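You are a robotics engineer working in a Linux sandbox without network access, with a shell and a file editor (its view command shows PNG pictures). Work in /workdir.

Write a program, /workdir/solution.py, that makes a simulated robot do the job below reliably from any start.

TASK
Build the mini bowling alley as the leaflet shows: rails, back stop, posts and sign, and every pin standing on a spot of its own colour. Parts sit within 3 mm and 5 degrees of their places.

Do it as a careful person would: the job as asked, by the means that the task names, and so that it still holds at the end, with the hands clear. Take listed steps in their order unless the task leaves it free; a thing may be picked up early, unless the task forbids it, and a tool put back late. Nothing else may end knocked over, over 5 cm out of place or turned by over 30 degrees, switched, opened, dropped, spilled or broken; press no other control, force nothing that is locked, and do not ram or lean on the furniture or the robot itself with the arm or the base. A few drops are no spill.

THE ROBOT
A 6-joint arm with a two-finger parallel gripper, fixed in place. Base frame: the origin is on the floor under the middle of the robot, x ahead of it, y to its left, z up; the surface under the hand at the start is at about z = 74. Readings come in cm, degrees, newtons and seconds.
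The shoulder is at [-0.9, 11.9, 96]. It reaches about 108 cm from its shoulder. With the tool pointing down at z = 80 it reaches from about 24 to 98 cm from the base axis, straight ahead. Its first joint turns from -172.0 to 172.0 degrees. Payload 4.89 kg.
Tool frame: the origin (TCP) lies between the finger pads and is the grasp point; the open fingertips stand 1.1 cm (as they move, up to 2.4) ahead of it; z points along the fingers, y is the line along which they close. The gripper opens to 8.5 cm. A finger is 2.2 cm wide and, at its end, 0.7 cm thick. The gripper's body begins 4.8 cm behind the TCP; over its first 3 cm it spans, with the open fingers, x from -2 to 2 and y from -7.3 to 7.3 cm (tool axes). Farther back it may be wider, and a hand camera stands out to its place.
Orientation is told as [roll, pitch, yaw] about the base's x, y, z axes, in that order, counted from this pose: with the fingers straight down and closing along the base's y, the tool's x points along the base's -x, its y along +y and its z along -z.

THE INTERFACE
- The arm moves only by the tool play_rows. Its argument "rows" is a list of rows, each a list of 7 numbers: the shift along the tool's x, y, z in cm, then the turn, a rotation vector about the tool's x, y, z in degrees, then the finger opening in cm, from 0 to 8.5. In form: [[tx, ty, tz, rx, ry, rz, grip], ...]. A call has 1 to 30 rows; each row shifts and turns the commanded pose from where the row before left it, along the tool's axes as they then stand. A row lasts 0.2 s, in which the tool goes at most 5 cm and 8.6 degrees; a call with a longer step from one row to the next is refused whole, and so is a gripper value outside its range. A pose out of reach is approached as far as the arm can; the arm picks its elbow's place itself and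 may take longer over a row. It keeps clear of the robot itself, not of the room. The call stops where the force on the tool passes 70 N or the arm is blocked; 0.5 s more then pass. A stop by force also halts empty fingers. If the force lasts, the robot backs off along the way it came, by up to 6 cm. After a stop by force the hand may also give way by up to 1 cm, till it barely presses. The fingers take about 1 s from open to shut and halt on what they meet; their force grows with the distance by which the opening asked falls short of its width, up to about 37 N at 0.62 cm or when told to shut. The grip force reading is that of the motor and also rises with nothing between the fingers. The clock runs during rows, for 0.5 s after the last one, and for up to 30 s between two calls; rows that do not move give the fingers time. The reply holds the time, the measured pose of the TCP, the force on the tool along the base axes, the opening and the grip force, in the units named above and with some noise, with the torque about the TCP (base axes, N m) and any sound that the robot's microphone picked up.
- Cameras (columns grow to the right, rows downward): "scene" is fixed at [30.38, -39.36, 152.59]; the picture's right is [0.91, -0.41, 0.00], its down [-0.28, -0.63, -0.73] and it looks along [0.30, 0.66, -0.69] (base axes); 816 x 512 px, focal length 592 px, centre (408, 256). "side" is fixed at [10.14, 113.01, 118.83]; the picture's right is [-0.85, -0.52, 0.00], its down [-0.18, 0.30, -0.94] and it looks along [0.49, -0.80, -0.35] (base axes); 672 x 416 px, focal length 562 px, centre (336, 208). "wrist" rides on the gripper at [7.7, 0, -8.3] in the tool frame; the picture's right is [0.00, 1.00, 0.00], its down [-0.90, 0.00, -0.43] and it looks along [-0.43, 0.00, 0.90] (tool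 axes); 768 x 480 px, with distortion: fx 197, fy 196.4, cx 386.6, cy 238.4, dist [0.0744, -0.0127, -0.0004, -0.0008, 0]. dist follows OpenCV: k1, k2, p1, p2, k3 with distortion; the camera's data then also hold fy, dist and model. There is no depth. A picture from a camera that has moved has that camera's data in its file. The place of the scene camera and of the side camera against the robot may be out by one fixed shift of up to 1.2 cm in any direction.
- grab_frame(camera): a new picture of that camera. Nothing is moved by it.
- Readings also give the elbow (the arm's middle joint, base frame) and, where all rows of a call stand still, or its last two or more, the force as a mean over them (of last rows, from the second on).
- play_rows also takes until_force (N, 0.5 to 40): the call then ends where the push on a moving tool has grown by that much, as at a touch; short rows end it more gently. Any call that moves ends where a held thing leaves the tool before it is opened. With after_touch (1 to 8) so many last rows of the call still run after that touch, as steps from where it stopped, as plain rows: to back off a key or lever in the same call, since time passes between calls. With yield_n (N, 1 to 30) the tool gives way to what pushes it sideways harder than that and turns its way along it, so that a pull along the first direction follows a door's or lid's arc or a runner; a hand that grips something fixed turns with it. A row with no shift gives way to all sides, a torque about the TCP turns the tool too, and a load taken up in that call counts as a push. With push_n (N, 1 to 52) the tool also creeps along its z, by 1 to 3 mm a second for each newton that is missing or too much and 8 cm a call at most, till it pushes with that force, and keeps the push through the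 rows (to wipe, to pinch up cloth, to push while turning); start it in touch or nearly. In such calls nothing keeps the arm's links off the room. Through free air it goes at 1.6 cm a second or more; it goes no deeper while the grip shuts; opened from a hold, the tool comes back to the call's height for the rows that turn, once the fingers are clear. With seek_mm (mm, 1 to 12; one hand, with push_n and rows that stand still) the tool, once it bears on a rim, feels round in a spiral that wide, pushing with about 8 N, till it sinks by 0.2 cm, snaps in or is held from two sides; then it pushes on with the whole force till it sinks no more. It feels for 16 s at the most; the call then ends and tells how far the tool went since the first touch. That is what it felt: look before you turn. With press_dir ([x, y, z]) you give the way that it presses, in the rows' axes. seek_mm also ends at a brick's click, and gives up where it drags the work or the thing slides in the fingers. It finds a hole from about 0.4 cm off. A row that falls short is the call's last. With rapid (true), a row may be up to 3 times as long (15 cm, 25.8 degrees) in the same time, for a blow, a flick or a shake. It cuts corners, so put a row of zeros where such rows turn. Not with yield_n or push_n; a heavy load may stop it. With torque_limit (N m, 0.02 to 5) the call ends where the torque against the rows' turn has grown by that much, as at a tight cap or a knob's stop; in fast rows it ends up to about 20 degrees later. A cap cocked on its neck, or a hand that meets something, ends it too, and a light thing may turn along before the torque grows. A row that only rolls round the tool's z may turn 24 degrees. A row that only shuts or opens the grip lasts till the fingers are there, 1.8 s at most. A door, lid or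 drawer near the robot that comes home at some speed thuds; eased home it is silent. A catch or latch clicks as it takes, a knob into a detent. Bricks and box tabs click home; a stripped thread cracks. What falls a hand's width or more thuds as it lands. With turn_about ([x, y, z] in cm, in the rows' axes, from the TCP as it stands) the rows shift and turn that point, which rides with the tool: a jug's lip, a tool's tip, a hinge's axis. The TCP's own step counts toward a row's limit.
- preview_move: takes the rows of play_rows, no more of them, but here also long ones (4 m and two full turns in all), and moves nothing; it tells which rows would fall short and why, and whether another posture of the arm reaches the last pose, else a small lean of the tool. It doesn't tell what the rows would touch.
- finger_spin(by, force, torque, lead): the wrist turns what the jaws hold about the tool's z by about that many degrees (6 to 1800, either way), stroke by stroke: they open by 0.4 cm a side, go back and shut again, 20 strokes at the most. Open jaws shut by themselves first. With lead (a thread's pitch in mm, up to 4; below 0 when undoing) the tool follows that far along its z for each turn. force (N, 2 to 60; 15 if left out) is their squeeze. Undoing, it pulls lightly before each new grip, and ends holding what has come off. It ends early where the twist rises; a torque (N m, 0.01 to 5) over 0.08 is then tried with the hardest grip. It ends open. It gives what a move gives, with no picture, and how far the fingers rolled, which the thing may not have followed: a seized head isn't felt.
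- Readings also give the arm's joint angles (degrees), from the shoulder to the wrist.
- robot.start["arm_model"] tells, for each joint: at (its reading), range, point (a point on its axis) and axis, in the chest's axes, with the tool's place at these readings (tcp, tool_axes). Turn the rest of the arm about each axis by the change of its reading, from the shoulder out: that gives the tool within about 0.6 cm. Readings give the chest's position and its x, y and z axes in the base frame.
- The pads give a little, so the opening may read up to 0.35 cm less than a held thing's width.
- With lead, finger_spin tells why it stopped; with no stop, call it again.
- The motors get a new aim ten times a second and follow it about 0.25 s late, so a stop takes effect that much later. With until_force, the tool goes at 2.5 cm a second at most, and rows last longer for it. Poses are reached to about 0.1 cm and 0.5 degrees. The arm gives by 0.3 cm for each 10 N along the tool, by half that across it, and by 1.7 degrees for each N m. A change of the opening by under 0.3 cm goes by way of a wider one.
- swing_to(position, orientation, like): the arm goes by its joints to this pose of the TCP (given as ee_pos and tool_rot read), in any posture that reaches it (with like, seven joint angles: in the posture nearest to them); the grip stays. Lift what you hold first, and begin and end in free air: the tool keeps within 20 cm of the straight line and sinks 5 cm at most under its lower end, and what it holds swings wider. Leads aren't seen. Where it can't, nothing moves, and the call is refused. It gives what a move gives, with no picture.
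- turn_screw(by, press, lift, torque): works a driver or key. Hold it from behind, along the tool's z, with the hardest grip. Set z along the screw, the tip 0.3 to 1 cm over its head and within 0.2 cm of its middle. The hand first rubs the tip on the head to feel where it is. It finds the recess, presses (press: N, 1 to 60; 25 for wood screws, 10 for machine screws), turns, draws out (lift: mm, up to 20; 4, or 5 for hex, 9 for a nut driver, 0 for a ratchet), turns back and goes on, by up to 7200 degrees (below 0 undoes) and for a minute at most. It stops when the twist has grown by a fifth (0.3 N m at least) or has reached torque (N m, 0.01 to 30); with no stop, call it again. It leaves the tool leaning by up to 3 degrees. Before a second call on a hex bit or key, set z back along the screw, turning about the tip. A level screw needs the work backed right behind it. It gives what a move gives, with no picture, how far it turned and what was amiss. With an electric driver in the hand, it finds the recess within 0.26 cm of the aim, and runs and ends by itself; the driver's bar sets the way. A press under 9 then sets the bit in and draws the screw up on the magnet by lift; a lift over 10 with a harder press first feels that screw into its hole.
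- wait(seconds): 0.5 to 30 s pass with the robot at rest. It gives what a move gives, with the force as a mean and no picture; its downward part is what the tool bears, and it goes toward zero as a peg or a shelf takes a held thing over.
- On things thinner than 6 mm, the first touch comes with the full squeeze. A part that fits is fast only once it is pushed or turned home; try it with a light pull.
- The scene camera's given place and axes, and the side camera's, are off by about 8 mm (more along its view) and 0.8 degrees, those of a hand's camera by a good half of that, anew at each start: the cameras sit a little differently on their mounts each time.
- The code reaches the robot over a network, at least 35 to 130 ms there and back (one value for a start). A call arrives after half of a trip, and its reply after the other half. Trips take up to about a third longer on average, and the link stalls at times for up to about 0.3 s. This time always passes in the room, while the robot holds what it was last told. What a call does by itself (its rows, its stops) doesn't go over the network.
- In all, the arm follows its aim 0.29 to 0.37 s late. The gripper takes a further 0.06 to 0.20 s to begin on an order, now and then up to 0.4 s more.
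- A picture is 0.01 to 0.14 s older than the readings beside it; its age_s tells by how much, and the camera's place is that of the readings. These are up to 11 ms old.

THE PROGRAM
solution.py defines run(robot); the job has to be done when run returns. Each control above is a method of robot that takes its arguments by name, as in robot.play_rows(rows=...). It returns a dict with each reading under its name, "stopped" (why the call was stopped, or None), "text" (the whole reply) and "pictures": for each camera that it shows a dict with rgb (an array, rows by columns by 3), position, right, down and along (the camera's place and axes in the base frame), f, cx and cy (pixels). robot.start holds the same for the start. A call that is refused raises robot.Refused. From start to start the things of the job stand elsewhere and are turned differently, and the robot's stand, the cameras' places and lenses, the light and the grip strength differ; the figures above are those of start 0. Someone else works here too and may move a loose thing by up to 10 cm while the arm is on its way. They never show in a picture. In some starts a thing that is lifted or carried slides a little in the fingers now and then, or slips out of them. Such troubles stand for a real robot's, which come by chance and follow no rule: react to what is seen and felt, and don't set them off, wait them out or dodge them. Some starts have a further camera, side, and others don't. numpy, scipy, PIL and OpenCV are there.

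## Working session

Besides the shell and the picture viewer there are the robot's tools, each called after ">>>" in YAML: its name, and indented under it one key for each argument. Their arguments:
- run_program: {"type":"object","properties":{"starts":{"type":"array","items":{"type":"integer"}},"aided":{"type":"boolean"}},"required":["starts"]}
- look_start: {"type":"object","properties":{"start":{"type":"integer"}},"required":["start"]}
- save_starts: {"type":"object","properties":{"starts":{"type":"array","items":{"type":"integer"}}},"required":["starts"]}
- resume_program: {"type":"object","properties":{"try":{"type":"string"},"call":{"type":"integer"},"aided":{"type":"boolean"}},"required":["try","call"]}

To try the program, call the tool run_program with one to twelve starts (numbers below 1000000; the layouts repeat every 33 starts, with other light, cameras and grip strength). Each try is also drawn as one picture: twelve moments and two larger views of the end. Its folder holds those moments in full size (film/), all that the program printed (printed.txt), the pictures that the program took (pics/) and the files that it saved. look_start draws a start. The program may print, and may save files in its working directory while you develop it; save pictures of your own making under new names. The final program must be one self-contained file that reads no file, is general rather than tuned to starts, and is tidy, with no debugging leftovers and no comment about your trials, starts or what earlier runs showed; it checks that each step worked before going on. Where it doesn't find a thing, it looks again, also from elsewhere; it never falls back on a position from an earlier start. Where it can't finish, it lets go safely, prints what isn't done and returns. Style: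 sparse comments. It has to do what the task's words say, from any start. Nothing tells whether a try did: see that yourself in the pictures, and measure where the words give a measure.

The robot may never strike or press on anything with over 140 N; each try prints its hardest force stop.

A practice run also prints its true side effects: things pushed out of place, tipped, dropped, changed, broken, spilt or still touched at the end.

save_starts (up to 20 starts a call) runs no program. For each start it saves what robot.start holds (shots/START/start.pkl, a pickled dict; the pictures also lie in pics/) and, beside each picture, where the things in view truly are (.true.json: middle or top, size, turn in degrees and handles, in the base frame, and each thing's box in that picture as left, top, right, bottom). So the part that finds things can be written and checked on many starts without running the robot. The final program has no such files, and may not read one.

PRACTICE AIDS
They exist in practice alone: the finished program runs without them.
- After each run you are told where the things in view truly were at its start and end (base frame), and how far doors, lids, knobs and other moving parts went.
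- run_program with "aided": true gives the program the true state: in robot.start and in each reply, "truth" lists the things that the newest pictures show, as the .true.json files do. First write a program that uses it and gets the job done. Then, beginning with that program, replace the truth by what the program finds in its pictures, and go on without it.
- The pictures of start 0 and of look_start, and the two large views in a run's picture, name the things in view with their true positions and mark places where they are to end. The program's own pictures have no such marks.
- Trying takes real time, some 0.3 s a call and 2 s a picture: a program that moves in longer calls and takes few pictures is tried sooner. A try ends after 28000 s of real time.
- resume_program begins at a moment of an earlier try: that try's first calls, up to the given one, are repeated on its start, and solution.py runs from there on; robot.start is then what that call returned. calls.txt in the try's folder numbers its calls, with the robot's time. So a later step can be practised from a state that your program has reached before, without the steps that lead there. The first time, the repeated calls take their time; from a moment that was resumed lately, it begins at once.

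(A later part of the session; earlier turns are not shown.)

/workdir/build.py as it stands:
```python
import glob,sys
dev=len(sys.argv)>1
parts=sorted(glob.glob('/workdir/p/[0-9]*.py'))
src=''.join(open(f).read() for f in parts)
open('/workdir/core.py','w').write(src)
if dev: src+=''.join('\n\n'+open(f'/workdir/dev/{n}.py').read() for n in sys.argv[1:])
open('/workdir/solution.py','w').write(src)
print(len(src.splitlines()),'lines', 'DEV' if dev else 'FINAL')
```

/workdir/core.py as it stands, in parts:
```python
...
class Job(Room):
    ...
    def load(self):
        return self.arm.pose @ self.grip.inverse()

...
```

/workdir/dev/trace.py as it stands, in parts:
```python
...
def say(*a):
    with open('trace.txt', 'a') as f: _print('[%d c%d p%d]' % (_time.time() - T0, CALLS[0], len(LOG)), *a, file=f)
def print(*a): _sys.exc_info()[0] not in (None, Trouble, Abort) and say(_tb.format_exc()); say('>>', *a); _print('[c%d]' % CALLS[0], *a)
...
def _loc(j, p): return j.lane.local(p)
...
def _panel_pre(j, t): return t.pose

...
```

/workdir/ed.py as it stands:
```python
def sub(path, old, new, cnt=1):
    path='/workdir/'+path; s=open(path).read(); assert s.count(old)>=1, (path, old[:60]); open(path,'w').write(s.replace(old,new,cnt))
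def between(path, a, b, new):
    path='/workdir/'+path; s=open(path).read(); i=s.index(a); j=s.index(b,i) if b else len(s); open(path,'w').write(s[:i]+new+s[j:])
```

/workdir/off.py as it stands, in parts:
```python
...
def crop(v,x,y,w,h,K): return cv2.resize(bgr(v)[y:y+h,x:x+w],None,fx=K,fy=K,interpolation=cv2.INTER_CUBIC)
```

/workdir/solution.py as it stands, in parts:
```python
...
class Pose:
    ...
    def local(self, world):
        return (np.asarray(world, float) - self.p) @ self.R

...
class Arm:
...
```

```bash
cd /workdir; cat > res049.txt <<'EOF'
1008: rail [52.7, -17.8, 78.4]; rail [72.2, -18.1, 78.4]; back [62.1, -35.4, 80.4]; post [69.1, -38.9, 83.0]; post [55.1, -38.6, 83.0]; sign [62.1, -38.7, 88.5]; red [62.5, -20.1, 80.5]; yellow [64.7, -23.9, 80.5]; yellow [60.1, -23.8, 80.5]; green [66.7, -27.8, 80.5]; green [62.2, -27.7, 80.5]; green [57.8, -27.8, 80.5]; blue [55.5, -31.5, 80.5]; blue [59.9, -31.6, 80.5]; blue [69.0, -31.6, 80.5]; blue [64.5, -31.7, 80.5]
2001: rail [72.2, 26.6, 78.4]; rail [52.7, 26.9, 78.4]; back [62.2, 9.1, 80.4]; post [55.2, 6.1, 83.0]; post [69.2, 5.9, 83.0]; sign [62.2, 5.9, 88.5]; red [62.4, 24.7, 80.5]; yellow [64.6, 20.9, 80.5]; yellow [60.1, 20.9, 80.5]; green [57.9, 16.9, 80.5]; green [62.3, 17.0, 80.5]; green [66.8, 16.9, 80.5]; blue [55.5, 13.2, 80.5]; blue [59.9, 13.2, 80.5]; blue [64.4, 13.0, 80.5]; blue [69.0, 13.0, 80.5]
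3026: rail [38.5, -43.0, 78.4]; rail [52.3, -56.8, 78.4]; back [32.9, -62.3, 80.4]; post [35.6, -69.6, 83.0]; post [25.7, -59.7, 83.0]; sign [30.6, -64.6, 88.5]; red [43.9, -51.4, 80.5]; yellow [39.7, -52.5, 80.5]; yellow [42.7, -55.8, 80.5]; green [35.2, -53.7, 80.5]; green [41.6, -60.1, 80.5]; green [38.5, -56.9, 80.5]; blue [37.2, -61.3, 80.5]; blue [30.9, -54.9, 80.5]; blue [34.0, -58.1, 80.5]; blue [40.4, -64.4, 80.5]
EOF
python ev.py < res049.txt
```

```text
1008 lane 62.44 -18.75 -1.0 n 16 WORST 0.18 ra0.04 ra0.07 ba0.11 po0.04 po0.04 si0.05 re0.18 ye0.10 ye0.01 gr0.09 gr0.09 gr0.15 bl0.03 bl0.07 bl0.15 bl0.05
2001 lane 62.45 26.00 -0.7 n 16 WORST 0.18 ra0.08 ra0.04 ba0.15 po0.03 po0.03 si0.10 re0.11 ye0.04 ye0.05 gr0.18 gr0.04 gr0.07 bl0.03 bl0.14 bl0.16 bl0.05
3026 lane 44.80 -50.50 -45.0 n 16 WORST 0.14 ra0.08 ra0.08 ba0.07 po0.03 po0.03 si0.07 re0.08 ye0.09 ye0.14 gr0.07 gr0.07 gr0.07 bl0.13 bl0.06 bl0.13 bl0.06
```

```bash
cd /workdir; python - <<'EOF'
from ed import sub as S
S('dev/trace.py',"def _panel_pre(j, t): return t.pose\n","""_mv = Arm.move
def _move(a, *goals, **k):
    r = _mv(a, *goals, **k)
    if not r and TAG[0] == 'take': say('touch', 'left', goals[-1].local(a.pose.p), 'F', a.force @ JOB[0].lane.R, 'Ftool', a.force @ a.pose.R, 'tool z', a.pose.z @ JOB[0].lane.R, 'x', a.pose.x @ JOB[0].lane.R, 'at', _loc(JOB[0], a.pose.p), a.stopped[:70])
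    return r
Arm.move = _move
""")
EOF
python build.py log trace
```

```text
2315 lines DEV
```

>>> run_program:
  starts: [223,215,218]
  aided: true

```text
start 223: the program ran to its end; ended at 779 s after 448 calls; force stops 0; side effects: none; picture: runs/050_start223/film.png
truly, at the start (base frame, cm): side rail middle [81.8, 21.0, 78.2], turned -90.0 degrees; side rail middle [86.0, 21.0, 78.2], turned -90.0 degrees; back stop middle [75.0, -5.5, 79.3], turned 0.0 degrees; dowel post middle [70.0, -17.5, 81.6], turned -90.0 degrees; dowel post middle [76.0, -17.5, 81.6], turned -90.0 degrees; strike sign middle [65.8, -12.6, 77.6], turned 1.0 degrees; red bottle pin middle [70.4, 47.8, 79.1], turned 10.0 degrees; yellow bottle pin middle [73.3, 61.8, 79.1], turned -107.0 degrees; yellow bottle pin middle [67.7, 56.3, 79.1], turned -91.0 degrees; green bottle pin middle [66.4, 62.9, 79.1], turned -48.0 degrees; green bottle pin middle [92.9, 52.3, 75.5], turned 88.0 degrees; green bottle pin middle [81.7, 62.9, 79.1], turned -177.0 degrees; blue bottle pin middle [58.3, 47.7, 79.1], turned -143.0 degrees; blue bottle pin middle [72.0, 54.3, 79.1], turned -90.0 degrees; blue bottle pin middle [65.3, 71.6, 78.2], turned -25.0 degrees; blue bottle pin middle [51.7, 57.8, 75.5], turned 90.0 degrees
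truly, at the end (base frame, cm): side rail middle [56.9, 21.7, 78.4], turned -89.0 degrees; side rail middle [76.5, 22.1, 78.4], turned -89.0 degrees; back stop middle [67.0, 4.2, 80.4], turned 1.0 degrees; dowel post middle [74.0, 1.2, 83.0], turned -89.0 degrees; dowel post middle [60.0, 0.9, 83.0], turned -89.0 degrees; strike sign middle [67.0, 1.1, 88.5], turned 1.0 degrees; red bottle pin middle [66.7, 19.8, 80.5], turned 11.0 degrees; yellow bottle pin middle [69.0, 15.9, 80.5], turned -166.0 degrees; yellow bottle pin middle [64.5, 15.7, 80.5], turned -45.0 degrees; green bottle pin middle [62.5, 11.9, 80.5], turned -31.0 degrees; green bottle pin middle [71.2, 12.1, 80.5], turned -7.0 degrees; green bottle pin middle [66.9, 12.1, 80.5], turned 64.0 degrees; blue bottle pin middle [60.3, 8.0, 80.5], turned 115.0 degrees; blue bottle pin middle [69.1, 8.1, 80.5], turned -134.0 degrees; blue bottle pin middle [64.7, 8.1, 80.5], turned -145.0 degrees; blue bottle pin middle [73.5, 8.3, 80.5], turned 100.0 degrees
[c446] The bowling alley is built.
[c446] errors r0.12 r0.16 b0.10 p0.06 p0.07 s0.09 b0.14 b0.05 b0.13 b0.17 g0.17 g0.08 g0.15 y0.22 y0.10 r0.06

start 215: the program ran to its end; ended at 677 s after 416 calls; force stops 0; side effects: none; picture: runs/050_start215/film.png
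truly, at the start (base frame, cm): side rail middle [71.8, 21.0, 78.2], turned -90.0 degrees; side rail middle [76.0, 21.0, 78.2], turned -90.0 degrees; back stop middle [65.0, -5.5, 79.3], turned 0.0 degrees; dowel post middle [60.0, -17.5, 81.6], turned -90.0 degrees; dowel post middle [66.0, -17.5, 81.6], turned -90.0 degrees; strike sign middle [62.0, -27.6, 76.7], turned -159.0 degrees; red bottle pin middle [62.0, 48.1, 79.1], turned -90.0 degrees; yellow bottle pin middle [47.6, 59.1, 79.1], turned 157.0 degrees; yellow bottle pin middle [56.7, 57.0, 79.1], turned -109.0 degrees; green bottle pin middle [59.8, 71.6, 78.2], turned 71.0 degrees; green bottle pin middle [93.2, 49.9, 78.2], turned 157.0 degrees; green bottle pin middle [67.6, 63.1, 79.1], turned -57.0 degrees; blue bottle pin middle [50.4, 50.1, 79.1], turned -80.0 degrees; blue bottle pin middle [51.3, 69.5, 75.5], turned 1.0 degrees; blue bottle pin middle [66.8, 68.9, 78.2], turned 119.0 degrees; blue bottle pin middle [62.6, 54.8, 79.1], turned 29.0 degrees
truly, at the end (base frame, cm): side rail middle [47.6, 21.9, 78.4], turned -90.0 degrees; side rail middle [67.2, 21.9, 78.4], turned -90.0 degrees; back stop middle [57.4, 4.2, 80.4], turned 0.0 degrees; dowel post middle [64.3, 1.0, 83.0], turned -90.0 degrees; dowel post middle [50.3, 1.0, 83.0], turned -90.0 degrees; strike sign middle [57.4, 1.0, 88.5], turned -180.0 degrees; red bottle pin middle [57.3, 19.7, 80.5], turned -75.0 degrees; yellow bottle pin middle [55.0, 15.8, 80.5], turned 172.0 degrees; yellow bottle pin middle [59.6, 15.7, 80.5], turned -123.0 degrees; green bottle pin middle [57.3, 11.9, 80.5], turned 26.0 degrees; green bottle pin middle [61.9, 11.9, 80.5], turned 52.0 degrees; green bottle pin middle [52.9, 12.0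, 80.5], turned -42.0 degrees; blue bottle pin middle [59.6, 8.0, 80.5], turned -80.0 degrees; blue bottle pin middle [64.1, 8.1, 80.5], turned -121.0 degrees; blue bottle pin middle [55.1, 8.1, 80.5], turned -1.0 degrees; blue bottle pin middle [50.8, 8.1, 80.5], turned 43.0 degrees
[c414] The bowling alley is built.
[c414] errors r0.22 r0.21 b0.06 p0.10 p0.10 s0.06 b0.18 b0.06 b0.10 b0.06 g0.06 g0.12 g0.10 y0.15 y0.19 r0.12

start 218: the program ran to its end; ended at 730 s after 468 calls; force stops 0; side effects: none; picture: runs/050_start218/film.png
truly, at the start (base frame, cm): side rail middle [76.8, 16.0, 78.2], turned -90.0 degrees; side rail middle [81.0, 16.0, 78.2], turned -90.0 degrees; back stop middle [70.0, -10.5, 79.3], turned 0.0 degrees; dowel post middle [65.0, -22.5, 81.6], turned -90.0 degrees; dowel post middle [71.0, -22.5, 81.6], turned -90.0 degrees; strike sign middle [58.2, -20.7, 77.6], turned -124.0 degrees; red bottle pin middle [57.0, 50.2, 79.1], turned -29.0 degrees; yellow bottle pin middle [70.5, 43.1, 79.1], turned 35.0 degrees; yellow bottle pin middle [60.6, 58.2, 79.1], turned 31.0 degrees; green bottle pin middle [59.4, 67.7, 78.2], turned -168.0 degrees; green bottle pin middle [88.2, 50.0, 75.5], turned 85.0 degrees; green bottle pin middle [90.9, 52.3, 78.2], turned 166.0 degrees; blue bottle pin middle [45.4, 48.4, 78.2], turned 8.0 degrees; blue bottle pin middle [63.6, 52.5, 79.1], turned -95.0 degrees; blue bottle pin middle [54.9, 41.8, 79.1], turned -63.0 degrees; blue bottle pin middle [67.9, 69.5, 78.2], turned -129.0 degrees
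truly, at the end (base frame, cm): side rail middle [72.2, 16.9, 78.4], turned -90.0 degrees; side rail middle [52.6, 16.7, 78.4], turned -90.0 degrees; back stop middle [62.5, -0.8, 80.4], turned 0.0 degrees; dowel post middle [55.4, -4.0, 83.0], turned -30.0 degrees; dowel post middle [69.4, -4.0, 83.0], turned -90.0 degrees; strike sign middle [62.4, -4.0, 88.5], turned -180.0 degrees; red bottle pin middle [62.4, 14.8, 80.5], turned -29.0 degrees; yellow bottle pin middle [60.1, 10.8, 80.5], turned 44.0 degrees; yellow bottle pin middle [64.6, 10.8, 80.5], turned 31.0 degrees; green bottle pin middle [57.9, 7.0, 80.5], turned -154.0 degrees; green bottle pin middle [66.9, 7.0, 80.5], turned -44.0 degrees; green bottle pin middle [62.5, 6.9, 80.5], turned -104.0 degrees; blue bottle pin middle [69.1, 3.1, 80.5], turned -1.0 degrees; blue bottle pin middle [55.6, 3.0, 80.5], turned -125.0 degrees; blue bottle pin middle [64.7, 3.1, 80.5], turned -48.0 degrees; blue bottle pin middle [60.0, 3.0, 80.5], turned 118.0 degrees
[c210] pin: a move was stopped: stopped in row 9: the held thing left the tool; the commanded pose is now the measured one
[c466] The bowling alley is built.
[c466] errors r0.03 r0.18 b0.10 p0.04 p0.03 s0.03 b0.11 b0.19 b0.05 b0.06 g0.03 g0.14 g0.03 y0.11 y0.11 r0.03
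```

```bash
cd /workdir; grep "take green" runs/050_start223/trace.txt | cut -c1-150; python - <<'EOF'
import json,glob,numpy as np
np.set_printoptions(precision=2,suppress=True)
calls={int(l.split()[0]):float(l.split()[1]) for l in open('/workdir/runs/047_start190/calls.txt')}
for f in sorted(glob.glob('/workdir/runs/047_start190/pics/*_wrist.json')):
    n=int(f.split('/')[-1][:3]); j=json.load(open(f))
    if n and 540<calls[n]<790 and j['position'][2]<101: print(n,calls[n],np.array(j['position']),np.array(j['along']),np.array(j['right']))
EOF
```

```text
[356 c298 p100] take green pin [ 0.51 41.95 -1.44] tilt 0/0 s 0.0 open 3.6 e[0.02 0.09 0.05] t0.0/0
[373 c313 p104] take green pin [15.77 41.64 -1.44] tilt 30/30 s 0.6 open 3.6 e[-0.02  0.05  0.05] t0.0/0
[404 c336 p112] take green pin [22.51 31.04 -0.93] tilt 115/25 s 1.4 open 3.5 e[-0.04  0.05 -0.09] t90.0/90
[423 c353 p116] take green pin [0.03 6.75 1.44] tilt 45/45 s 1.3 open 3.6 e[-0.02  0.04  0.  ] t89.7/90
344 557.6 [ 67.69  12.43 100.65] [-0.04 -0.07 -1.  ] [-0.86  0.5  -0.  ]
355 584.1 [79.5  13.32 98.48] [-0.31 -0.31 -0.9 ] [ 0.71 -0.7  -0.  ]
359 590.3 [79.38 13.34 93.63] [-0.3 -0.3 -0.9] [ 0.71 -0.7   0.  ]
369 599.5 [79.75 13.68 98.54] [-0.31 -0.31 -0.9 ] [ 0.71 -0.71 -0.  ]
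371 601.4 [60.94 16.04 98.68] [ 0.37 -0.22 -0.9 ] [ 0.51  0.86 -0.  ]
375 604.6 [60.95 15.74 93.7 ] [ 0.38 -0.22 -0.9 ] [ 0.5   0.87 -0.  ]
385 613.5 [67.37 19.58 98.65] [ 0.   -0.43 -0.9 ] [1. 0. 0.]
387 615.2 [76.35 46.81 87.4 ] [ 0.92  0.14 -0.37] [0.05 0.89 0.45]
455 750.3 [75.4  53.19 90.12] [ 0.77 -0.04 -0.64] [ 0.05  1.   -0.  ]
473 783.7 [88.79 52.67 96.83] [-0.01 -0.   -1.  ] [-0.04 -1.    0.  ]Traceback (most recent call last):
  File "<stdin>", line 6, in <module>
KeyError: 553
```

```bash
cd /workdir; python - <<'EOF'
import json,glob,numpy as np
np.set_printoptions(precision=2,suppress=True)
calls={int(l.split()[0]):float(l.split()[1]) for l in open('/workdir/runs/047_start190/calls.txt')}
for f in sorted(glob.glob('/workdir/runs/047_start190/pics/*_wrist.json')):
    n=int(f.split('/')[-1][:3]); j=json.load(open(f))
    if n in calls and 330<calls[n]<560 and (j['position'][1]>40 and j['position'][2]<99): print(n,calls[n],np.array(j['position']),np.array(j['along']),np.array(j['right']))
EOF
sed -n 386,396p runs/047_start190/calls.txt | tr '\n' ';'; python - <<'EOF'
from PIL import Image
ims=[Image.open(f'/workdir/runs/047_start190/pics/{n}_wrist.png') for n in (387,455)]
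W=Image.new('RGB',(768*2,480))
for i,m in enumerate(ims): W.paste(m,(768*i,0))
W.save('/workdir/v/a190.png')
EOF
```

```text
241 367.6 [64.49 52.71 97.14] [ 0.41  0.11 -0.9 ] [-0.26  0.97 -0.  ]
245 375.0 [64.63 52.25 92.2 ] [ 0.41  0.11 -0.9 ] [-0.26  0.97 -0.  ]
257 397.9 [64.55 75.   98.18] [ 0.04 -0.18 -0.98] [ 0.97  0.26 -0.01]
262 408.8 [64.13 76.49 93.02] [ 0.04 -0.18 -0.98] [ 0.97  0.26 -0.01]
275 438.4 [53.07 41.99 96.67] [ 0.31  0.3  -0.9 ] [-0.71  0.71 -0.  ]
279 444.9 [52.62 42.51 92.55] [ 0.31  0.3  -0.9 ] [-0.71  0.71 -0.  ]
295 478.5 [37.23 57.82 97.28] [ 0.35 -0.   -0.94] [ 0. -1.  0.]
299 482.6 [46.55 57.81 88.15] [ 0.35  0.   -0.94] [ 0.01 -1.   -0.  ]
313 506.5 [70.19 69.57 97.46] [-0.21 -0.37 -0.9 ] [ 0.87 -0.5   0.  ]
317 512.0 [70.44 69.56 92.14] [-0.22 -0.37 -0.9 ] [ 0.87 -0.5   0.  ]
334 539.8 [82.29 64.81 94.85] [ 0.02  0.08 -1.  ] [ 0.97 -0.26 -0.  ]
386 613.6 s grab_frame;387 615.2 s play_rows;388 615.3 s grab_frame;389 617.1 s play_rows;390 617.1 s grab_frame;391 618.7 s play_rows;392 618.8 s grab_frame;393 620.4 s play_rows;394 620.5 s grab_frame;395 622.2 s play_rows;396 622.3 s grab_frame;
```

View /workdir/v/a190.png

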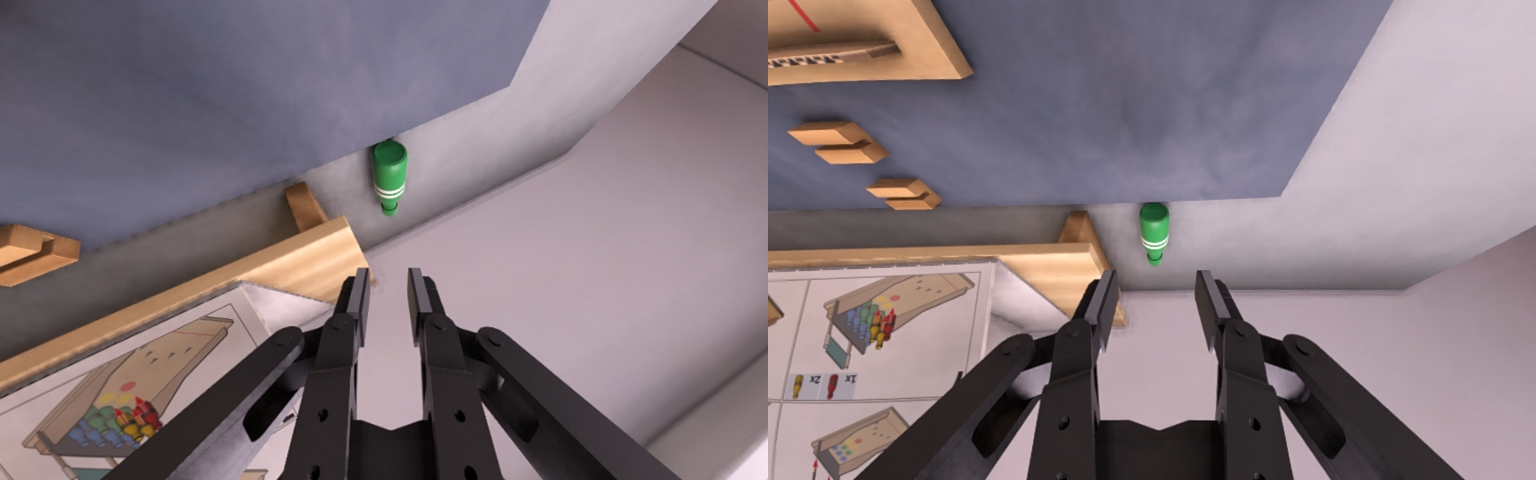

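```bash
cd /workdir; python - <<'EOF'
import json,glob,numpy as np
np.set_printoptions(precision=1,suppress=True)
calls={int(l.split()[0]):float(l.split()[1]) for l in open('/workdir/runs/047_start190/calls.txt')}
o=[]
for f in sorted(glob.glob('/workdir/runs/047_start190/pics/*_wrist.json')):
    n=int(f.split('/')[-1][:3]); j=json.load(open(f))
    if 385<n<520: o.append('%d %.0fs %s'%(n,calls[n],np.array(j['position']).round(0).astype(int)))
print('; '.join(o))
EOF
```

```text
387 615s [76 47 87]; 395 622s [ 91  44 102]; 399 626s [ 84  55 103]; 401 628s [ 74  45 103]; 403 629s [ 84  35 102]; 405 631s [ 73  73 107]; 407 642s [ 65  78 107]; 409 643s [ 54  78 107]; 411 649s [ 54  64 107]; 413 652s [ 66  64 107]; 415 658s [ 77  63 107]; 417 665s [ 78  50 107]; 419 669s [ 65  50 107]; 421 673s [ 53  50 107]; 423 675s [ 53  36 107]; 425 680s [ 66  36 107]; 428 688s [ 77  36 107]; 430 691s [ 77  22 107]; 432 699s [ 66  22 107]; 434 703s [ 53  22 107]; 436 713s [ 53   8 107]; 438 715s [ 65   8 107]; 440 717s [ 77   8 107]; 442 727s [ 78  -6 107]; 444 728s [ 65  -6 107]; 446 735s [ 53  -6 107]; 448 736s [ 53 -20 107]; 450 743s [ 66 -20 107]; 452 745s [ 78 -20 107]; 455 750s [75 53 90]; 463 764s [ 93  51 103]; 466 774s [ 83  60 103]; 468 776s [ 75  52 103]; 470 780s [ 85  42 102]; 473 784s [89 53 97]; 482 797s [ 93  51 103]; 485 801s [ 83  60 103]; 487 803s [ 75  52 102]; 490 810s [ 85  43 103]; 493 816s [71 53 88]; 497 820s [79 53 78]; 500 822s [63 22 90]; 506 832s [63 19 85]; 509 838s [62 48 97]; 513 846s [63 42 90]; 517 854s [78 23 96]
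```

>>> run_program:
  starts: [190,256,289]
  aided: true

```text
start 190: the program ran to its end; ended at 852 s after 539 calls; force stops 0; side effects: none; picture: runs/051_start190/film.png
truly, at the start (base frame, cm): side rail middle [81.8, 21.0, 78.2], turned -90.0 degrees; side rail middle [86.0, 21.0, 78.2], turned -90.0 degrees; back stop middle [75.0, -5.5, 79.3], turned 0.0 degrees; dowel post middle [70.0, -17.5, 81.6], turned -90.0 degrees; dowel post middle [76.0, -17.5, 81.6], turned -90.0 degrees; strike sign middle [65.8, -12.6, 77.6], turned 0.0 degrees; red bottle pin middle [70.4, 47.8, 79.1], turned 10.0 degrees; yellow bottle pin middle [73.3, 61.8, 79.1], turned -107.0 degrees; yellow bottle pin middle [67.7, 56.3, 79.1], turned -91.0 degrees; green bottle pin middle [66.4, 62.9, 79.1], turned -48.0 degrees; green bottle pin middle [92.9, 52.3, 75.5], turned 88.0 degrees; green bottle pin middle [81.7, 62.9, 79.1], turned -177.0 degrees; blue bottle pin middle [58.3, 47.7, 79.1], turned -143.0 degrees; blue bottle pin middle [72.0, 54.3, 79.1], turned -90.0 degrees; blue bottle pin middle [65.3, 71.6, 78.2], turned -25.0 degrees; blue bottle pin middle [51.7, 57.8, 75.5], turned 90.0 degrees
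truly, at the end (base frame, cm): side rail middle [57.5, 21.7, 78.4], turned -90.0 degrees; side rail middle [77.1, 21.8, 78.4], turned -90.0 degrees; back stop middle [67.4, 4.1, 80.4], turned 0.0 degrees; dowel post middle [74.4, 0.9, 83.0], turned -90.0 degrees; dowel post middle [60.4, 0.8, 83.0], turned 119.0 degrees; strike sign middle [67.4, 0.9, 88.5], turned 0.0 degrees; red bottle pin middle [67.4, 19.7, 80.5], turned 45.0 degrees; yellow bottle pin middle [69.7, 15.8, 80.5], turned 163.0 degrees; yellow bottle pin middle [65.2, 15.6, 80.5], turned -61.0 degrees; green bottle pin middle [63.0, 11.9, 80.5], turned -6.0 degrees; green bottle pin middle [71.8, 11.9, 80.5], turned 25.0 degrees; green bottle pin middle [67.3, 11.9, 80.5], turned 137.0 degrees; blue bottle pin middle [69.6, 7.8, 80.5], turned -128.0 degrees; blue bottle pin middle [60.7, 7.9, 80.5], turned -89.0 degrees; blue bottle pin middle [65.2, 8.0, 80.5], turned -145.0 degrees; blue bottle pin middle [74.1, 7.9, 80.5], turned 84.0 degrees
[c276] pin: a move was stopped: stopped in row 16: the held thing left the tool; the commanded pose is now the measured one
[c394] pin: the hand met something on its way in
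[c537] The bowling alley is built.
[c537] errors r0.16 r0.21 b0.03 p0.05 p0.05 s0.06 b0.09 b0.08 b0.18 b0.10 g0.13 g0.10 g0.09 y0.18 y0.09 r0.07

start 256: the program ran to its end; ended at 721 s after 457 calls; force stops 0; side effects: none; picture: runs/051_start256/film.png
truly, at the start (base frame, cm): side rail middle [81.8, 21.0, 78.2], turned -90.0 degrees; side rail middle [86.0, 21.0, 78.2], turned -90.0 degrees; back stop middle [75.0, -5.5, 79.3], turned 0.0 degrees; dowel post middle [70.0, -17.5, 81.6], turned -90.0 degrees; dowel post middle [76.0, -17.5, 81.6], turned -90.0 degrees; strike sign middle [65.8, -12.6, 77.6], turned 1.0 degrees; red bottle pin middle [70.4, 47.8, 79.1], turned 10.0 degrees; yellow bottle pin middle [73.3, 61.8, 79.1], turned -107.0 degrees; yellow bottle pin middle [67.7, 56.3, 79.1], turned -91.0 degrees; green bottle pin middle [66.4, 62.9, 79.1], turned -48.0 degrees; green bottle pin middle [92.9, 52.3, 75.5], turned 88.0 degrees; green bottle pin middle [81.7, 62.9, 79.1], turned -177.0 degrees; blue bottle pin middle [58.3, 47.7, 79.1], turned -143.0 degrees; blue bottle pin middle [72.0, 54.3, 79.1], turned -90.0 degrees; blue bottle pin middle [65.3, 71.6, 78.2], turned -25.0 degrees; blue bottle pin middle [51.7, 57.8, 75.5], turned 90.0 degrees
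truly, at the end (base frame, cm): side rail middle [77.2, 23.6, 78.9], turned -90.0 degrees; side rail middle [57.6, 21.7, 78.4], turned -90.0 degrees; back stop middle [67.3, 4.1, 80.4], turned 0.0 degrees; dowel post middle [74.4, 1.1, 83.0], turned -90.0 degrees; dowel post middle [60.4, 1.1, 83.0], turned 120.0 degrees; strike sign middle [67.4, 1.0, 88.5], turned 0.0 degrees; red bottle pin middle [67.5, 19.9, 80.5], turned -34.0 degrees; yellow bottle pin middle [69.7, 15.8, 80.5], turned -47.0 degrees; yellow bottle pin middle [65.1, 15.8, 80.5], turned -91.0 degrees; green bottle pin middle [62.9, 11.8, 80.5], turned -48.0 degrees; green bottle pin middle [72.1, 12.1, 80.5], turned -4.0 degrees; green bottle pin middle [67.4, 12.0, 80.5], turned 63.0 degrees; blue bottle pin middle [60.7, 8.1, 80.5], turned 116.0 degrees; blue bottle pin middle [69.7, 8.0, 80.5], turned -150.0 degrees; blue bottle pin middle [65.3, 8.1, 80.5], turned 91.0 degrees; blue bottle pin middle [74.1, 8.1, 80.5], turned 84.0 degrees
[c455] The bowling alley is built.
[c455] errors r0.03 r1.92 b0.21 p0.11 p0.10 s0.05 b0.02 b0.11 b0.13 b0.10 g0.22 g0.04 g0.18 y0.14 y0.12 r0.11

start 289: the program ran to its end; ended at 771 s after 474 calls; force stops 0; side effects: none; picture: runs/051_start289/film.png
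truly, at the start (base frame, cm): side rail middle [81.8, 21.0, 78.2], turned -90.0 degrees; side rail middle [86.0, 21.0, 78.2], turned -90.0 degrees; back stop middle [75.0, -5.5, 79.3], turned 0.0 degrees; dowel post middle [70.0, -17.5, 81.6], turned -90.0 degrees; dowel post middle [76.0, -17.5, 81.6], turned -90.0 degrees; strike sign middle [65.8, -12.6, 77.6], turned 0.0 degrees; red bottle pin middle [70.4, 47.8, 79.1], turned 10.0 degrees; yellow bottle pin middle [73.3, 61.8, 79.1], turned -107.0 degrees; yellow bottle pin middle [67.7, 56.3, 79.1], turned -91.0 degrees; green bottle pin middle [66.4, 62.9, 79.1], turned -48.0 degrees; green bottle pin middle [92.9, 52.3, 75.5], turned 88.0 degrees; green bottle pin middle [81.7, 62.9, 79.1], turned -177.0 degrees; blue bottle pin middle [58.3, 47.7, 79.1], turned -143.0 degrees; blue bottle pin middle [72.0, 54.3, 79.1], turned -90.0 degrees; blue bottle pin middle [65.3, 71.6, 78.2], turned -25.0 degrees; blue bottle pin middle [51.7, 57.8, 75.5], turned 90.0 degrees
truly, at the end (base frame, cm): side rail middle [57.6, 21.9, 78.4], turned -90.0 degrees; side rail middle [77.1, 21.8, 78.4], turned -90.0 degrees; back stop middle [67.2, 4.2, 80.4], turned 0.0 degrees; dowel post middle [74.2, 1.0, 83.0], turned -91.0 degrees; dowel post middle [60.3, 1.0, 83.0], turned -90.0 degrees; strike sign middle [67.3, 1.0, 88.5], turned 0.0 degrees; red bottle pin middle [67.3, 19.8, 80.5], turned 25.0 degrees; yellow bottle pin middle [69.5, 15.9, 80.5], turned 165.0 degrees; yellow bottle pin middle [65.0, 15.7, 80.5], turned -62.0 degrees; green bottle pin middle [62.8, 12.0, 80.5], turned -16.0 degrees; green bottle pin middle [71.7, 11.9, 80.5], turned 37.0 degrees; green bottle pin middle [67.3, 12.0,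 80.5], turned 123.0 degrees; blue bottle pin middle [60.4, 8.2, 80.5], turned 112.0 degrees; blue bottle pin middle [69.6, 8.2, 80.5], turned -151.0 degrees; blue bottle pin middle [65.1, 8.2, 80.5], turned 93.0 degrees; blue bottle pin middle [74.0, 8.0, 80.5], turned 84.0 degrees
[c472] The bowling alley is built.
[c472] errors r0.14 r0.11 b0.06 p0.11 p0.03 s0.11 b0.09 b0.13 b0.14 b0.09 g0.07 g0.05 g0.12 y0.24 y0.03 r0.02
```

```bash
cd /workdir; head -34 runs/051_start256/trace.txt | cut -c1-175; grep -B2 -A1 touch runs/051_start190/trace.txt | cut -c1-260
```

```text
[64 c59 p29] stock bl bl bl blL gr gr grL ye ye re ra ra ba si po po
[64 c59 p29] lane [67.39 21.02 76.29] 0.02
[75 c66 p32] lane moved [-0.03 -0.08  0.  ] 0.07
[75 c66 p32] panel rail True [18.74  0.03 -1.14] yaw 89.9 e[ 0.1   0.01 -0.  ] t0.2/0 dyaw 0.0
[75 c66 p32] take rail [18.74  0.03 -1.14] tilt 0/0 s -5.0 open 2.0 e[ 0.1   0.01 -0.  ] t0.2/0 dyaw 0.0
[84 c73 p34] lane moved [-0.02  0.07  0.  ] -0.10
[84 c73 p34] load rail d [-0.    0.   -0.01] [-0. -0. -0.] at [-9.79  0.53  3.  ] e[-0.05 -0.07 -0.16] t0.2/1 dyaw 0.3
[87 c76 p34] lower short -0.12 F [-0.6 -0.5  0.3] stopped in r
[88 c77 p35] load rail d [-0.01 -0.   -0.01] [-0.    0.15 -0.  ] at [-9.74  0.7  -1.05] e[-0.   -0.07 -0.21] t0.4/0 dyaw -0.1
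[94 c84 p37] panel rail True [-9.66  0.76 -0.81] yaw 89.9 e[ 0.09 -0.05  0.13] t0.2/0 dyaw -0.1
[99 c88 p39] panel rail True [14.53  0.03 -1.24] yaw 90.0 e[ 0.08  0.03 -0.1 ] t0.2/0 dyaw -0.0
[99 c88 p39] take rail [14.53  0.03 -1.24] tilt 0/0 s -5.0 open 2.0 e[ 0.08  0.03 -0.1 ] t0.2/0 dyaw -0.0
[106 c95 p41] load rail d [ 0.   -0.   -0.02] [0. 0. 0.] at [9.79 0.66 3.05] e[ 0.04 -0.04 -0.11] t0.2/0 dyaw -0.2
[109 c98 p41] lower short -0.17 F [ 0.6 -0.6 -0.5] stopped in r
[110 c99 p42] load rail d [-0.01  0.   -0.01] [-0.    0.15  0.  ] at [ 9.84  0.74 -1.06] e[-0.02 -0.06 -0.12] t0.2/0 dyaw -0.1
[116 c106 p44] panel rail True [ 9.92  0.78 -0.88] yaw 90.0 e[ 0.06 -0.01  0.06] t0.1/0 dyaw -0.1
[120 c110 p46] panel back stop True [  7.74 -26.57  -1.05] yaw 0.0 e[ 0.07 -0.06  0.04] t0.2/0 dyaw 0.0
[120 c110 p46] take back stop [  7.74 -26.57  -1.05] tilt 0/0 s 0.0 open 2.0 e[ 0.07 -0.06  0.04] t0.2/0 dyaw 0.0
[128 c117 p48] load back stop d [ 0.07  0.   -2.5 ] [ 0.   -0.38 -0.  ] at [  0.14 -16.94   5.82] e[0.12 0.61 0.01] t1.0/11 dyaw 0.1
[135 c120 p48] lower short 2.96 F [-1.7  0.6  2.9] stopped in r
[136 c121 p49] load back stop d [ 0.03  0.   -0.32] [ 0.   -0.23  0.  ] at [  0.16 -16.52   2.64] e[ 0.07  1.37 -0.17] t0.4/21 dyaw 0.1
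[143 c125 p49] lower short 2.62 F [-0.6 -0.5  0.9] stopped in r
[145 c126 p50] load back stop d [ 0.   -0.   -0.06] [ 0.  0. -0.] at [  0.18 -16.79   2.56] e[0.09 0.41 0.05] t0.4/5 dyaw -0.0
[154 c130 p50] lower short 2.09 F [1.3 0.6 1.7] stopped in r
[155 c131 p51] load back stop d [-0.12  0.    0.23] [ 0.   0.9 -0. ] at [  0.15 -16.83   2.32] e[0.23 0.37 0.31] t0.5/5 dyaw -0.1
[167 c136 p51] lower short 0.48 F [-5.8 -0.  20.2] 
[168 c137 p52] load back stop d [-0.02 -0.   -0.05] [ 0.    0.15 -0.  ] at [  0.57 -16.76   0.43] e[0.17 0.14 0.22] t0.5/2 dyaw -0.1
[172 c139 p52] lower short 0.41 F [-3.7  0.1 17. ] 
[173 c140 p53] load back stop d [-0.  0.  0.] [ 0.  0. -0.] at [  0.54 -16.8    0.41] e[0.14 0.1  0.2 ] t0.5/2 dyaw -0.1
[177 c142 p53] lower short 0.31 F [-4.8  0.7 14.3] 
[178 c143 p54] load back stop d [ 0.    0.   -0.06] [0. 0. 0.] at [  0.44 -16.8    0.25] e[0.15 0.1  0.14] t0.5/1 dyaw -0.1
[186 c150 p56] panel back stop True [  0.04 -17.    -0.05] yaw -0.0 e[ 0.06 -0.09 -0.06] t0.3/0 dyaw -0.1
[191 c156 p59] post e[-0.04  0.06 -0.15] t0.1/0
[196 c162 p62] post e[-0.02  0.06 -0.18] t0.1/0
[515 c384 p135] lower short -0.01 F [ 0.3  0.3 -0.4] stopped in r
[528 c390 p137] take green pin [21.35 31.58 -0.85] tilt 115/25 s -1.4 open 4.7 e[-0.02 -0.01 -0.03] t90.3/90
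[530 c392 p137] touch left [-0.07  0.05 -0.37] F [0.  0.7 0.3] Ftool [ 0.1  -0.7  -0.29] tool z [ 0.42 -0.02 -0.91] x [ 0.91 -0.04  0.42] at [22.18 31.49  0.91] stopped in row 20: the force on the tool changed by as much as was ask
[532 c394 p137] >> pin: the hand met something on its way in
```

```bash
cd /workdir; grep -HE "load (rail|back stop|sign) d \[ *-?[0-9.]+ +-?[0-9.]+ +-(0\.[6-9]|[1-3]\.)" runs/0[2-5]*/trace.txt | sed 's/runs.//; s/.trace.txt//; s/\[[0-9]* c/[c/' | cut -c1-170; ls runs/051_start256/pics | grep png | grep -E "^1(1|2)" | tr '\n' ' '; python - <<'EOF'
from PIL import Image
import glob
fs=[f for f in sorted(glob.glob('/workdir/runs/051_start256/pics/*_wrist.png')) if 112<int(f.split('/')[-1][:3])<129][:4]
W=Image.new('RGB',(500*len(fs)//1,480))
for i,f in enumerate(fs): W.paste(Image.open(f).crop((136,0,636,480)),(500*i,0))
W.save('/workdir/v/a256.png')
EOF
```

```text
024_start35:[c70 p33] load rail d [-0.15 -0.   -0.91] [0.  2.1 0. ] at [-9.73  0.61  2.13] e[ 0.05  0.13 -0.12] t2.2/2 dyaw -0.2
027_start22:[c76 p35] load rail d [ 0.22 -0.   -1.57] [0.   0.25 0.  ] at [ 9.92  0.94 -0.94] e[0.02 0.16 0.01] t0.3/0 dyaw -0.2
036_start49:[c78 p36] load rail d [-0.58  0.   -0.92] [ 0.    5.25 -0.  ] at [-9.69  0.34 -1.87] e[ 0.13 -0.33 -0.93] t5.2/1 dyaw -1.0
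037_start73:[c70 p33] load rail d [-0.17 -0.   -0.66] [0.  2.1 0. ] at [-9.71  0.61  2.37] e[-0.02 -0.02 -0.13] t1.9/1 dyaw -0.0
041_start160:[c122 p51] load back stop d [ 0.23  0.   -2.08] [-0.   -2.25  0.  ] at [  0.27 -16.81   6.11] e[ 0.18 -0.02  0.03] t2.1/1 dyaw -0.0
044_start168:[c118 p48] load back stop d [-0.18  0.   -2.39] [ 0.  1. -0.] at [ -0.19 -16.75   6.04] e[-0.03 -0.06 -0.12] t1.0/1 dyaw -0.1
051_start256:[c117 p48] load back stop d [ 0.07  0.   -2.5 ] [ 0.   -0.38 -0.  ] at [  0.14 -16.94   5.82] e[0.12 0.61 0.01] t1.0/11 dyaw 0.1
110_wrist.png 113_wrist.png 118_wrist.png 124_wrist.png 126_wrist.png 128_wrist.png 
```

View /workdir/v/a256.png

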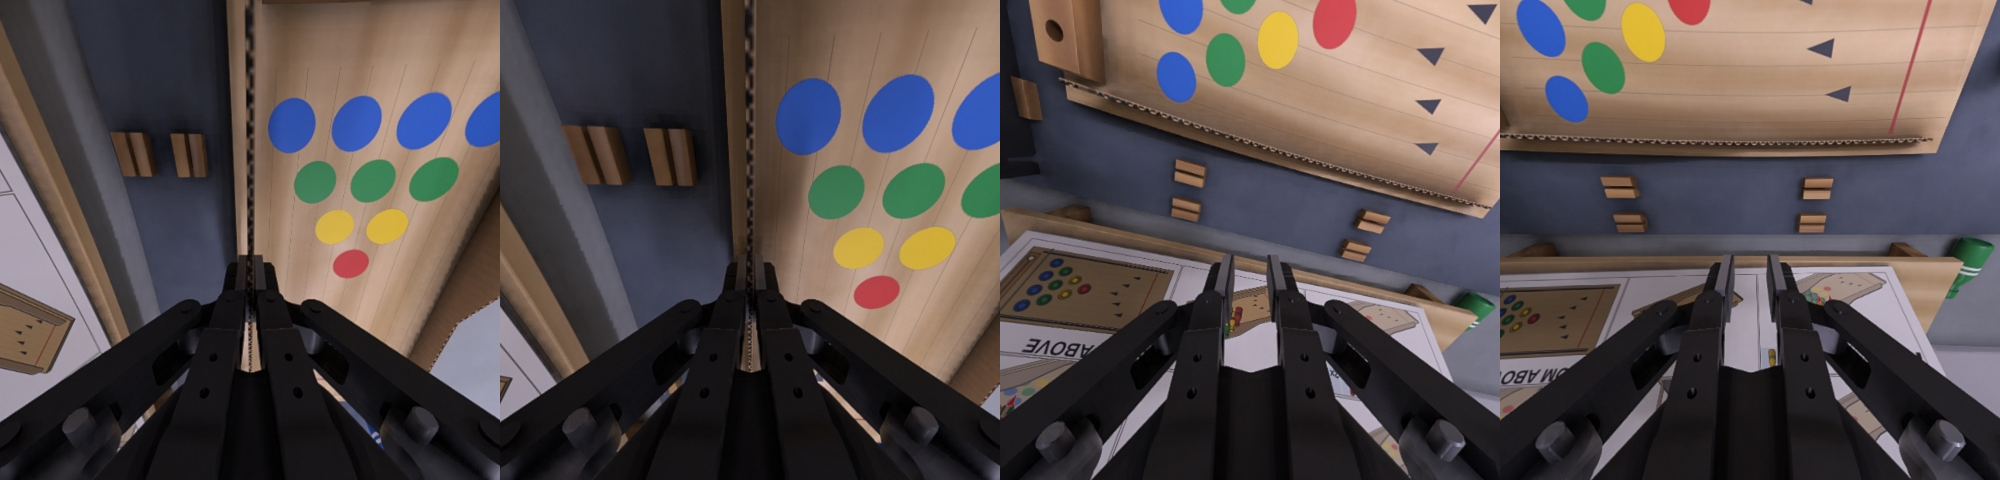

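```bash
cd /workdir; python - <<'EOF'
import pickle,cv2,numpy as np
np.set_printoptions(precision=2,suppress=True)
L=pickle.load(open('runs/051_start256/log.pkl','rb'))['views']
ims=[]
for i in (46,47,48,49,50,51,55):
    v=L[i]; print(i,v['tag'],v['tool'][0],'open',v['opening'],[(t['name'][:4],t['centre'],t['tilt']) for t in v['truth'] if 'back' in t['name'] or ('rail' in t['name'] and t['centre'][0]>70)])
    if i in (46,47,48,55): ims.append(cv2.imdecode(v['pic']['rgb'],1)[:,136:636,::-1])
cv2.imwrite('v/a256.png',np.hstack(ims))
EOF
```

```text
46 take [75.09 -5.53 82.44] open 0.32 [('side', [77.2, 21.8, 78.4], 0), ('back', [75.0, -5.5, 79.3], 0)]
47 look_at_load [67.38  4.17 91.79] open 0.42 [('side', [76.6, 22.0, 78.8], 11), ('back', [67.3, 3.5, 86.2], 11)]
48 look_at_load [67.47  4.45 88.93] open 0.42 [('side', [76.9, 21.9, 78.4], 6), ('back', [67.4, 3.1, 83.2], 21)]
49 look_at_load [67.49  4.2  88.91] open 0.33 [('side', [77.2, 23.0, 78.9], 2), ('back', [67.4, 3.8, 82.9], 5)]
50 look_at_load [67.58  4.16 88.44] open 0.33 [('side', [77.2, 23.2, 78.9], 1), ('back', [67.3, 3.8, 82.4], 5)]
51 look_at_load [67.82  4.23 86.6 ] open 0.28 [('side', [77.2, 23.5, 78.9], 1), ('back', [67.7, 4.1, 80.6], 2)]
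55 look_at_panel [74.07 11.28 91.78] open 2.23 [('side', [77.2, 23.6, 78.9], 1), ('back', [67.3, 4.1, 80.4], 0)]
```

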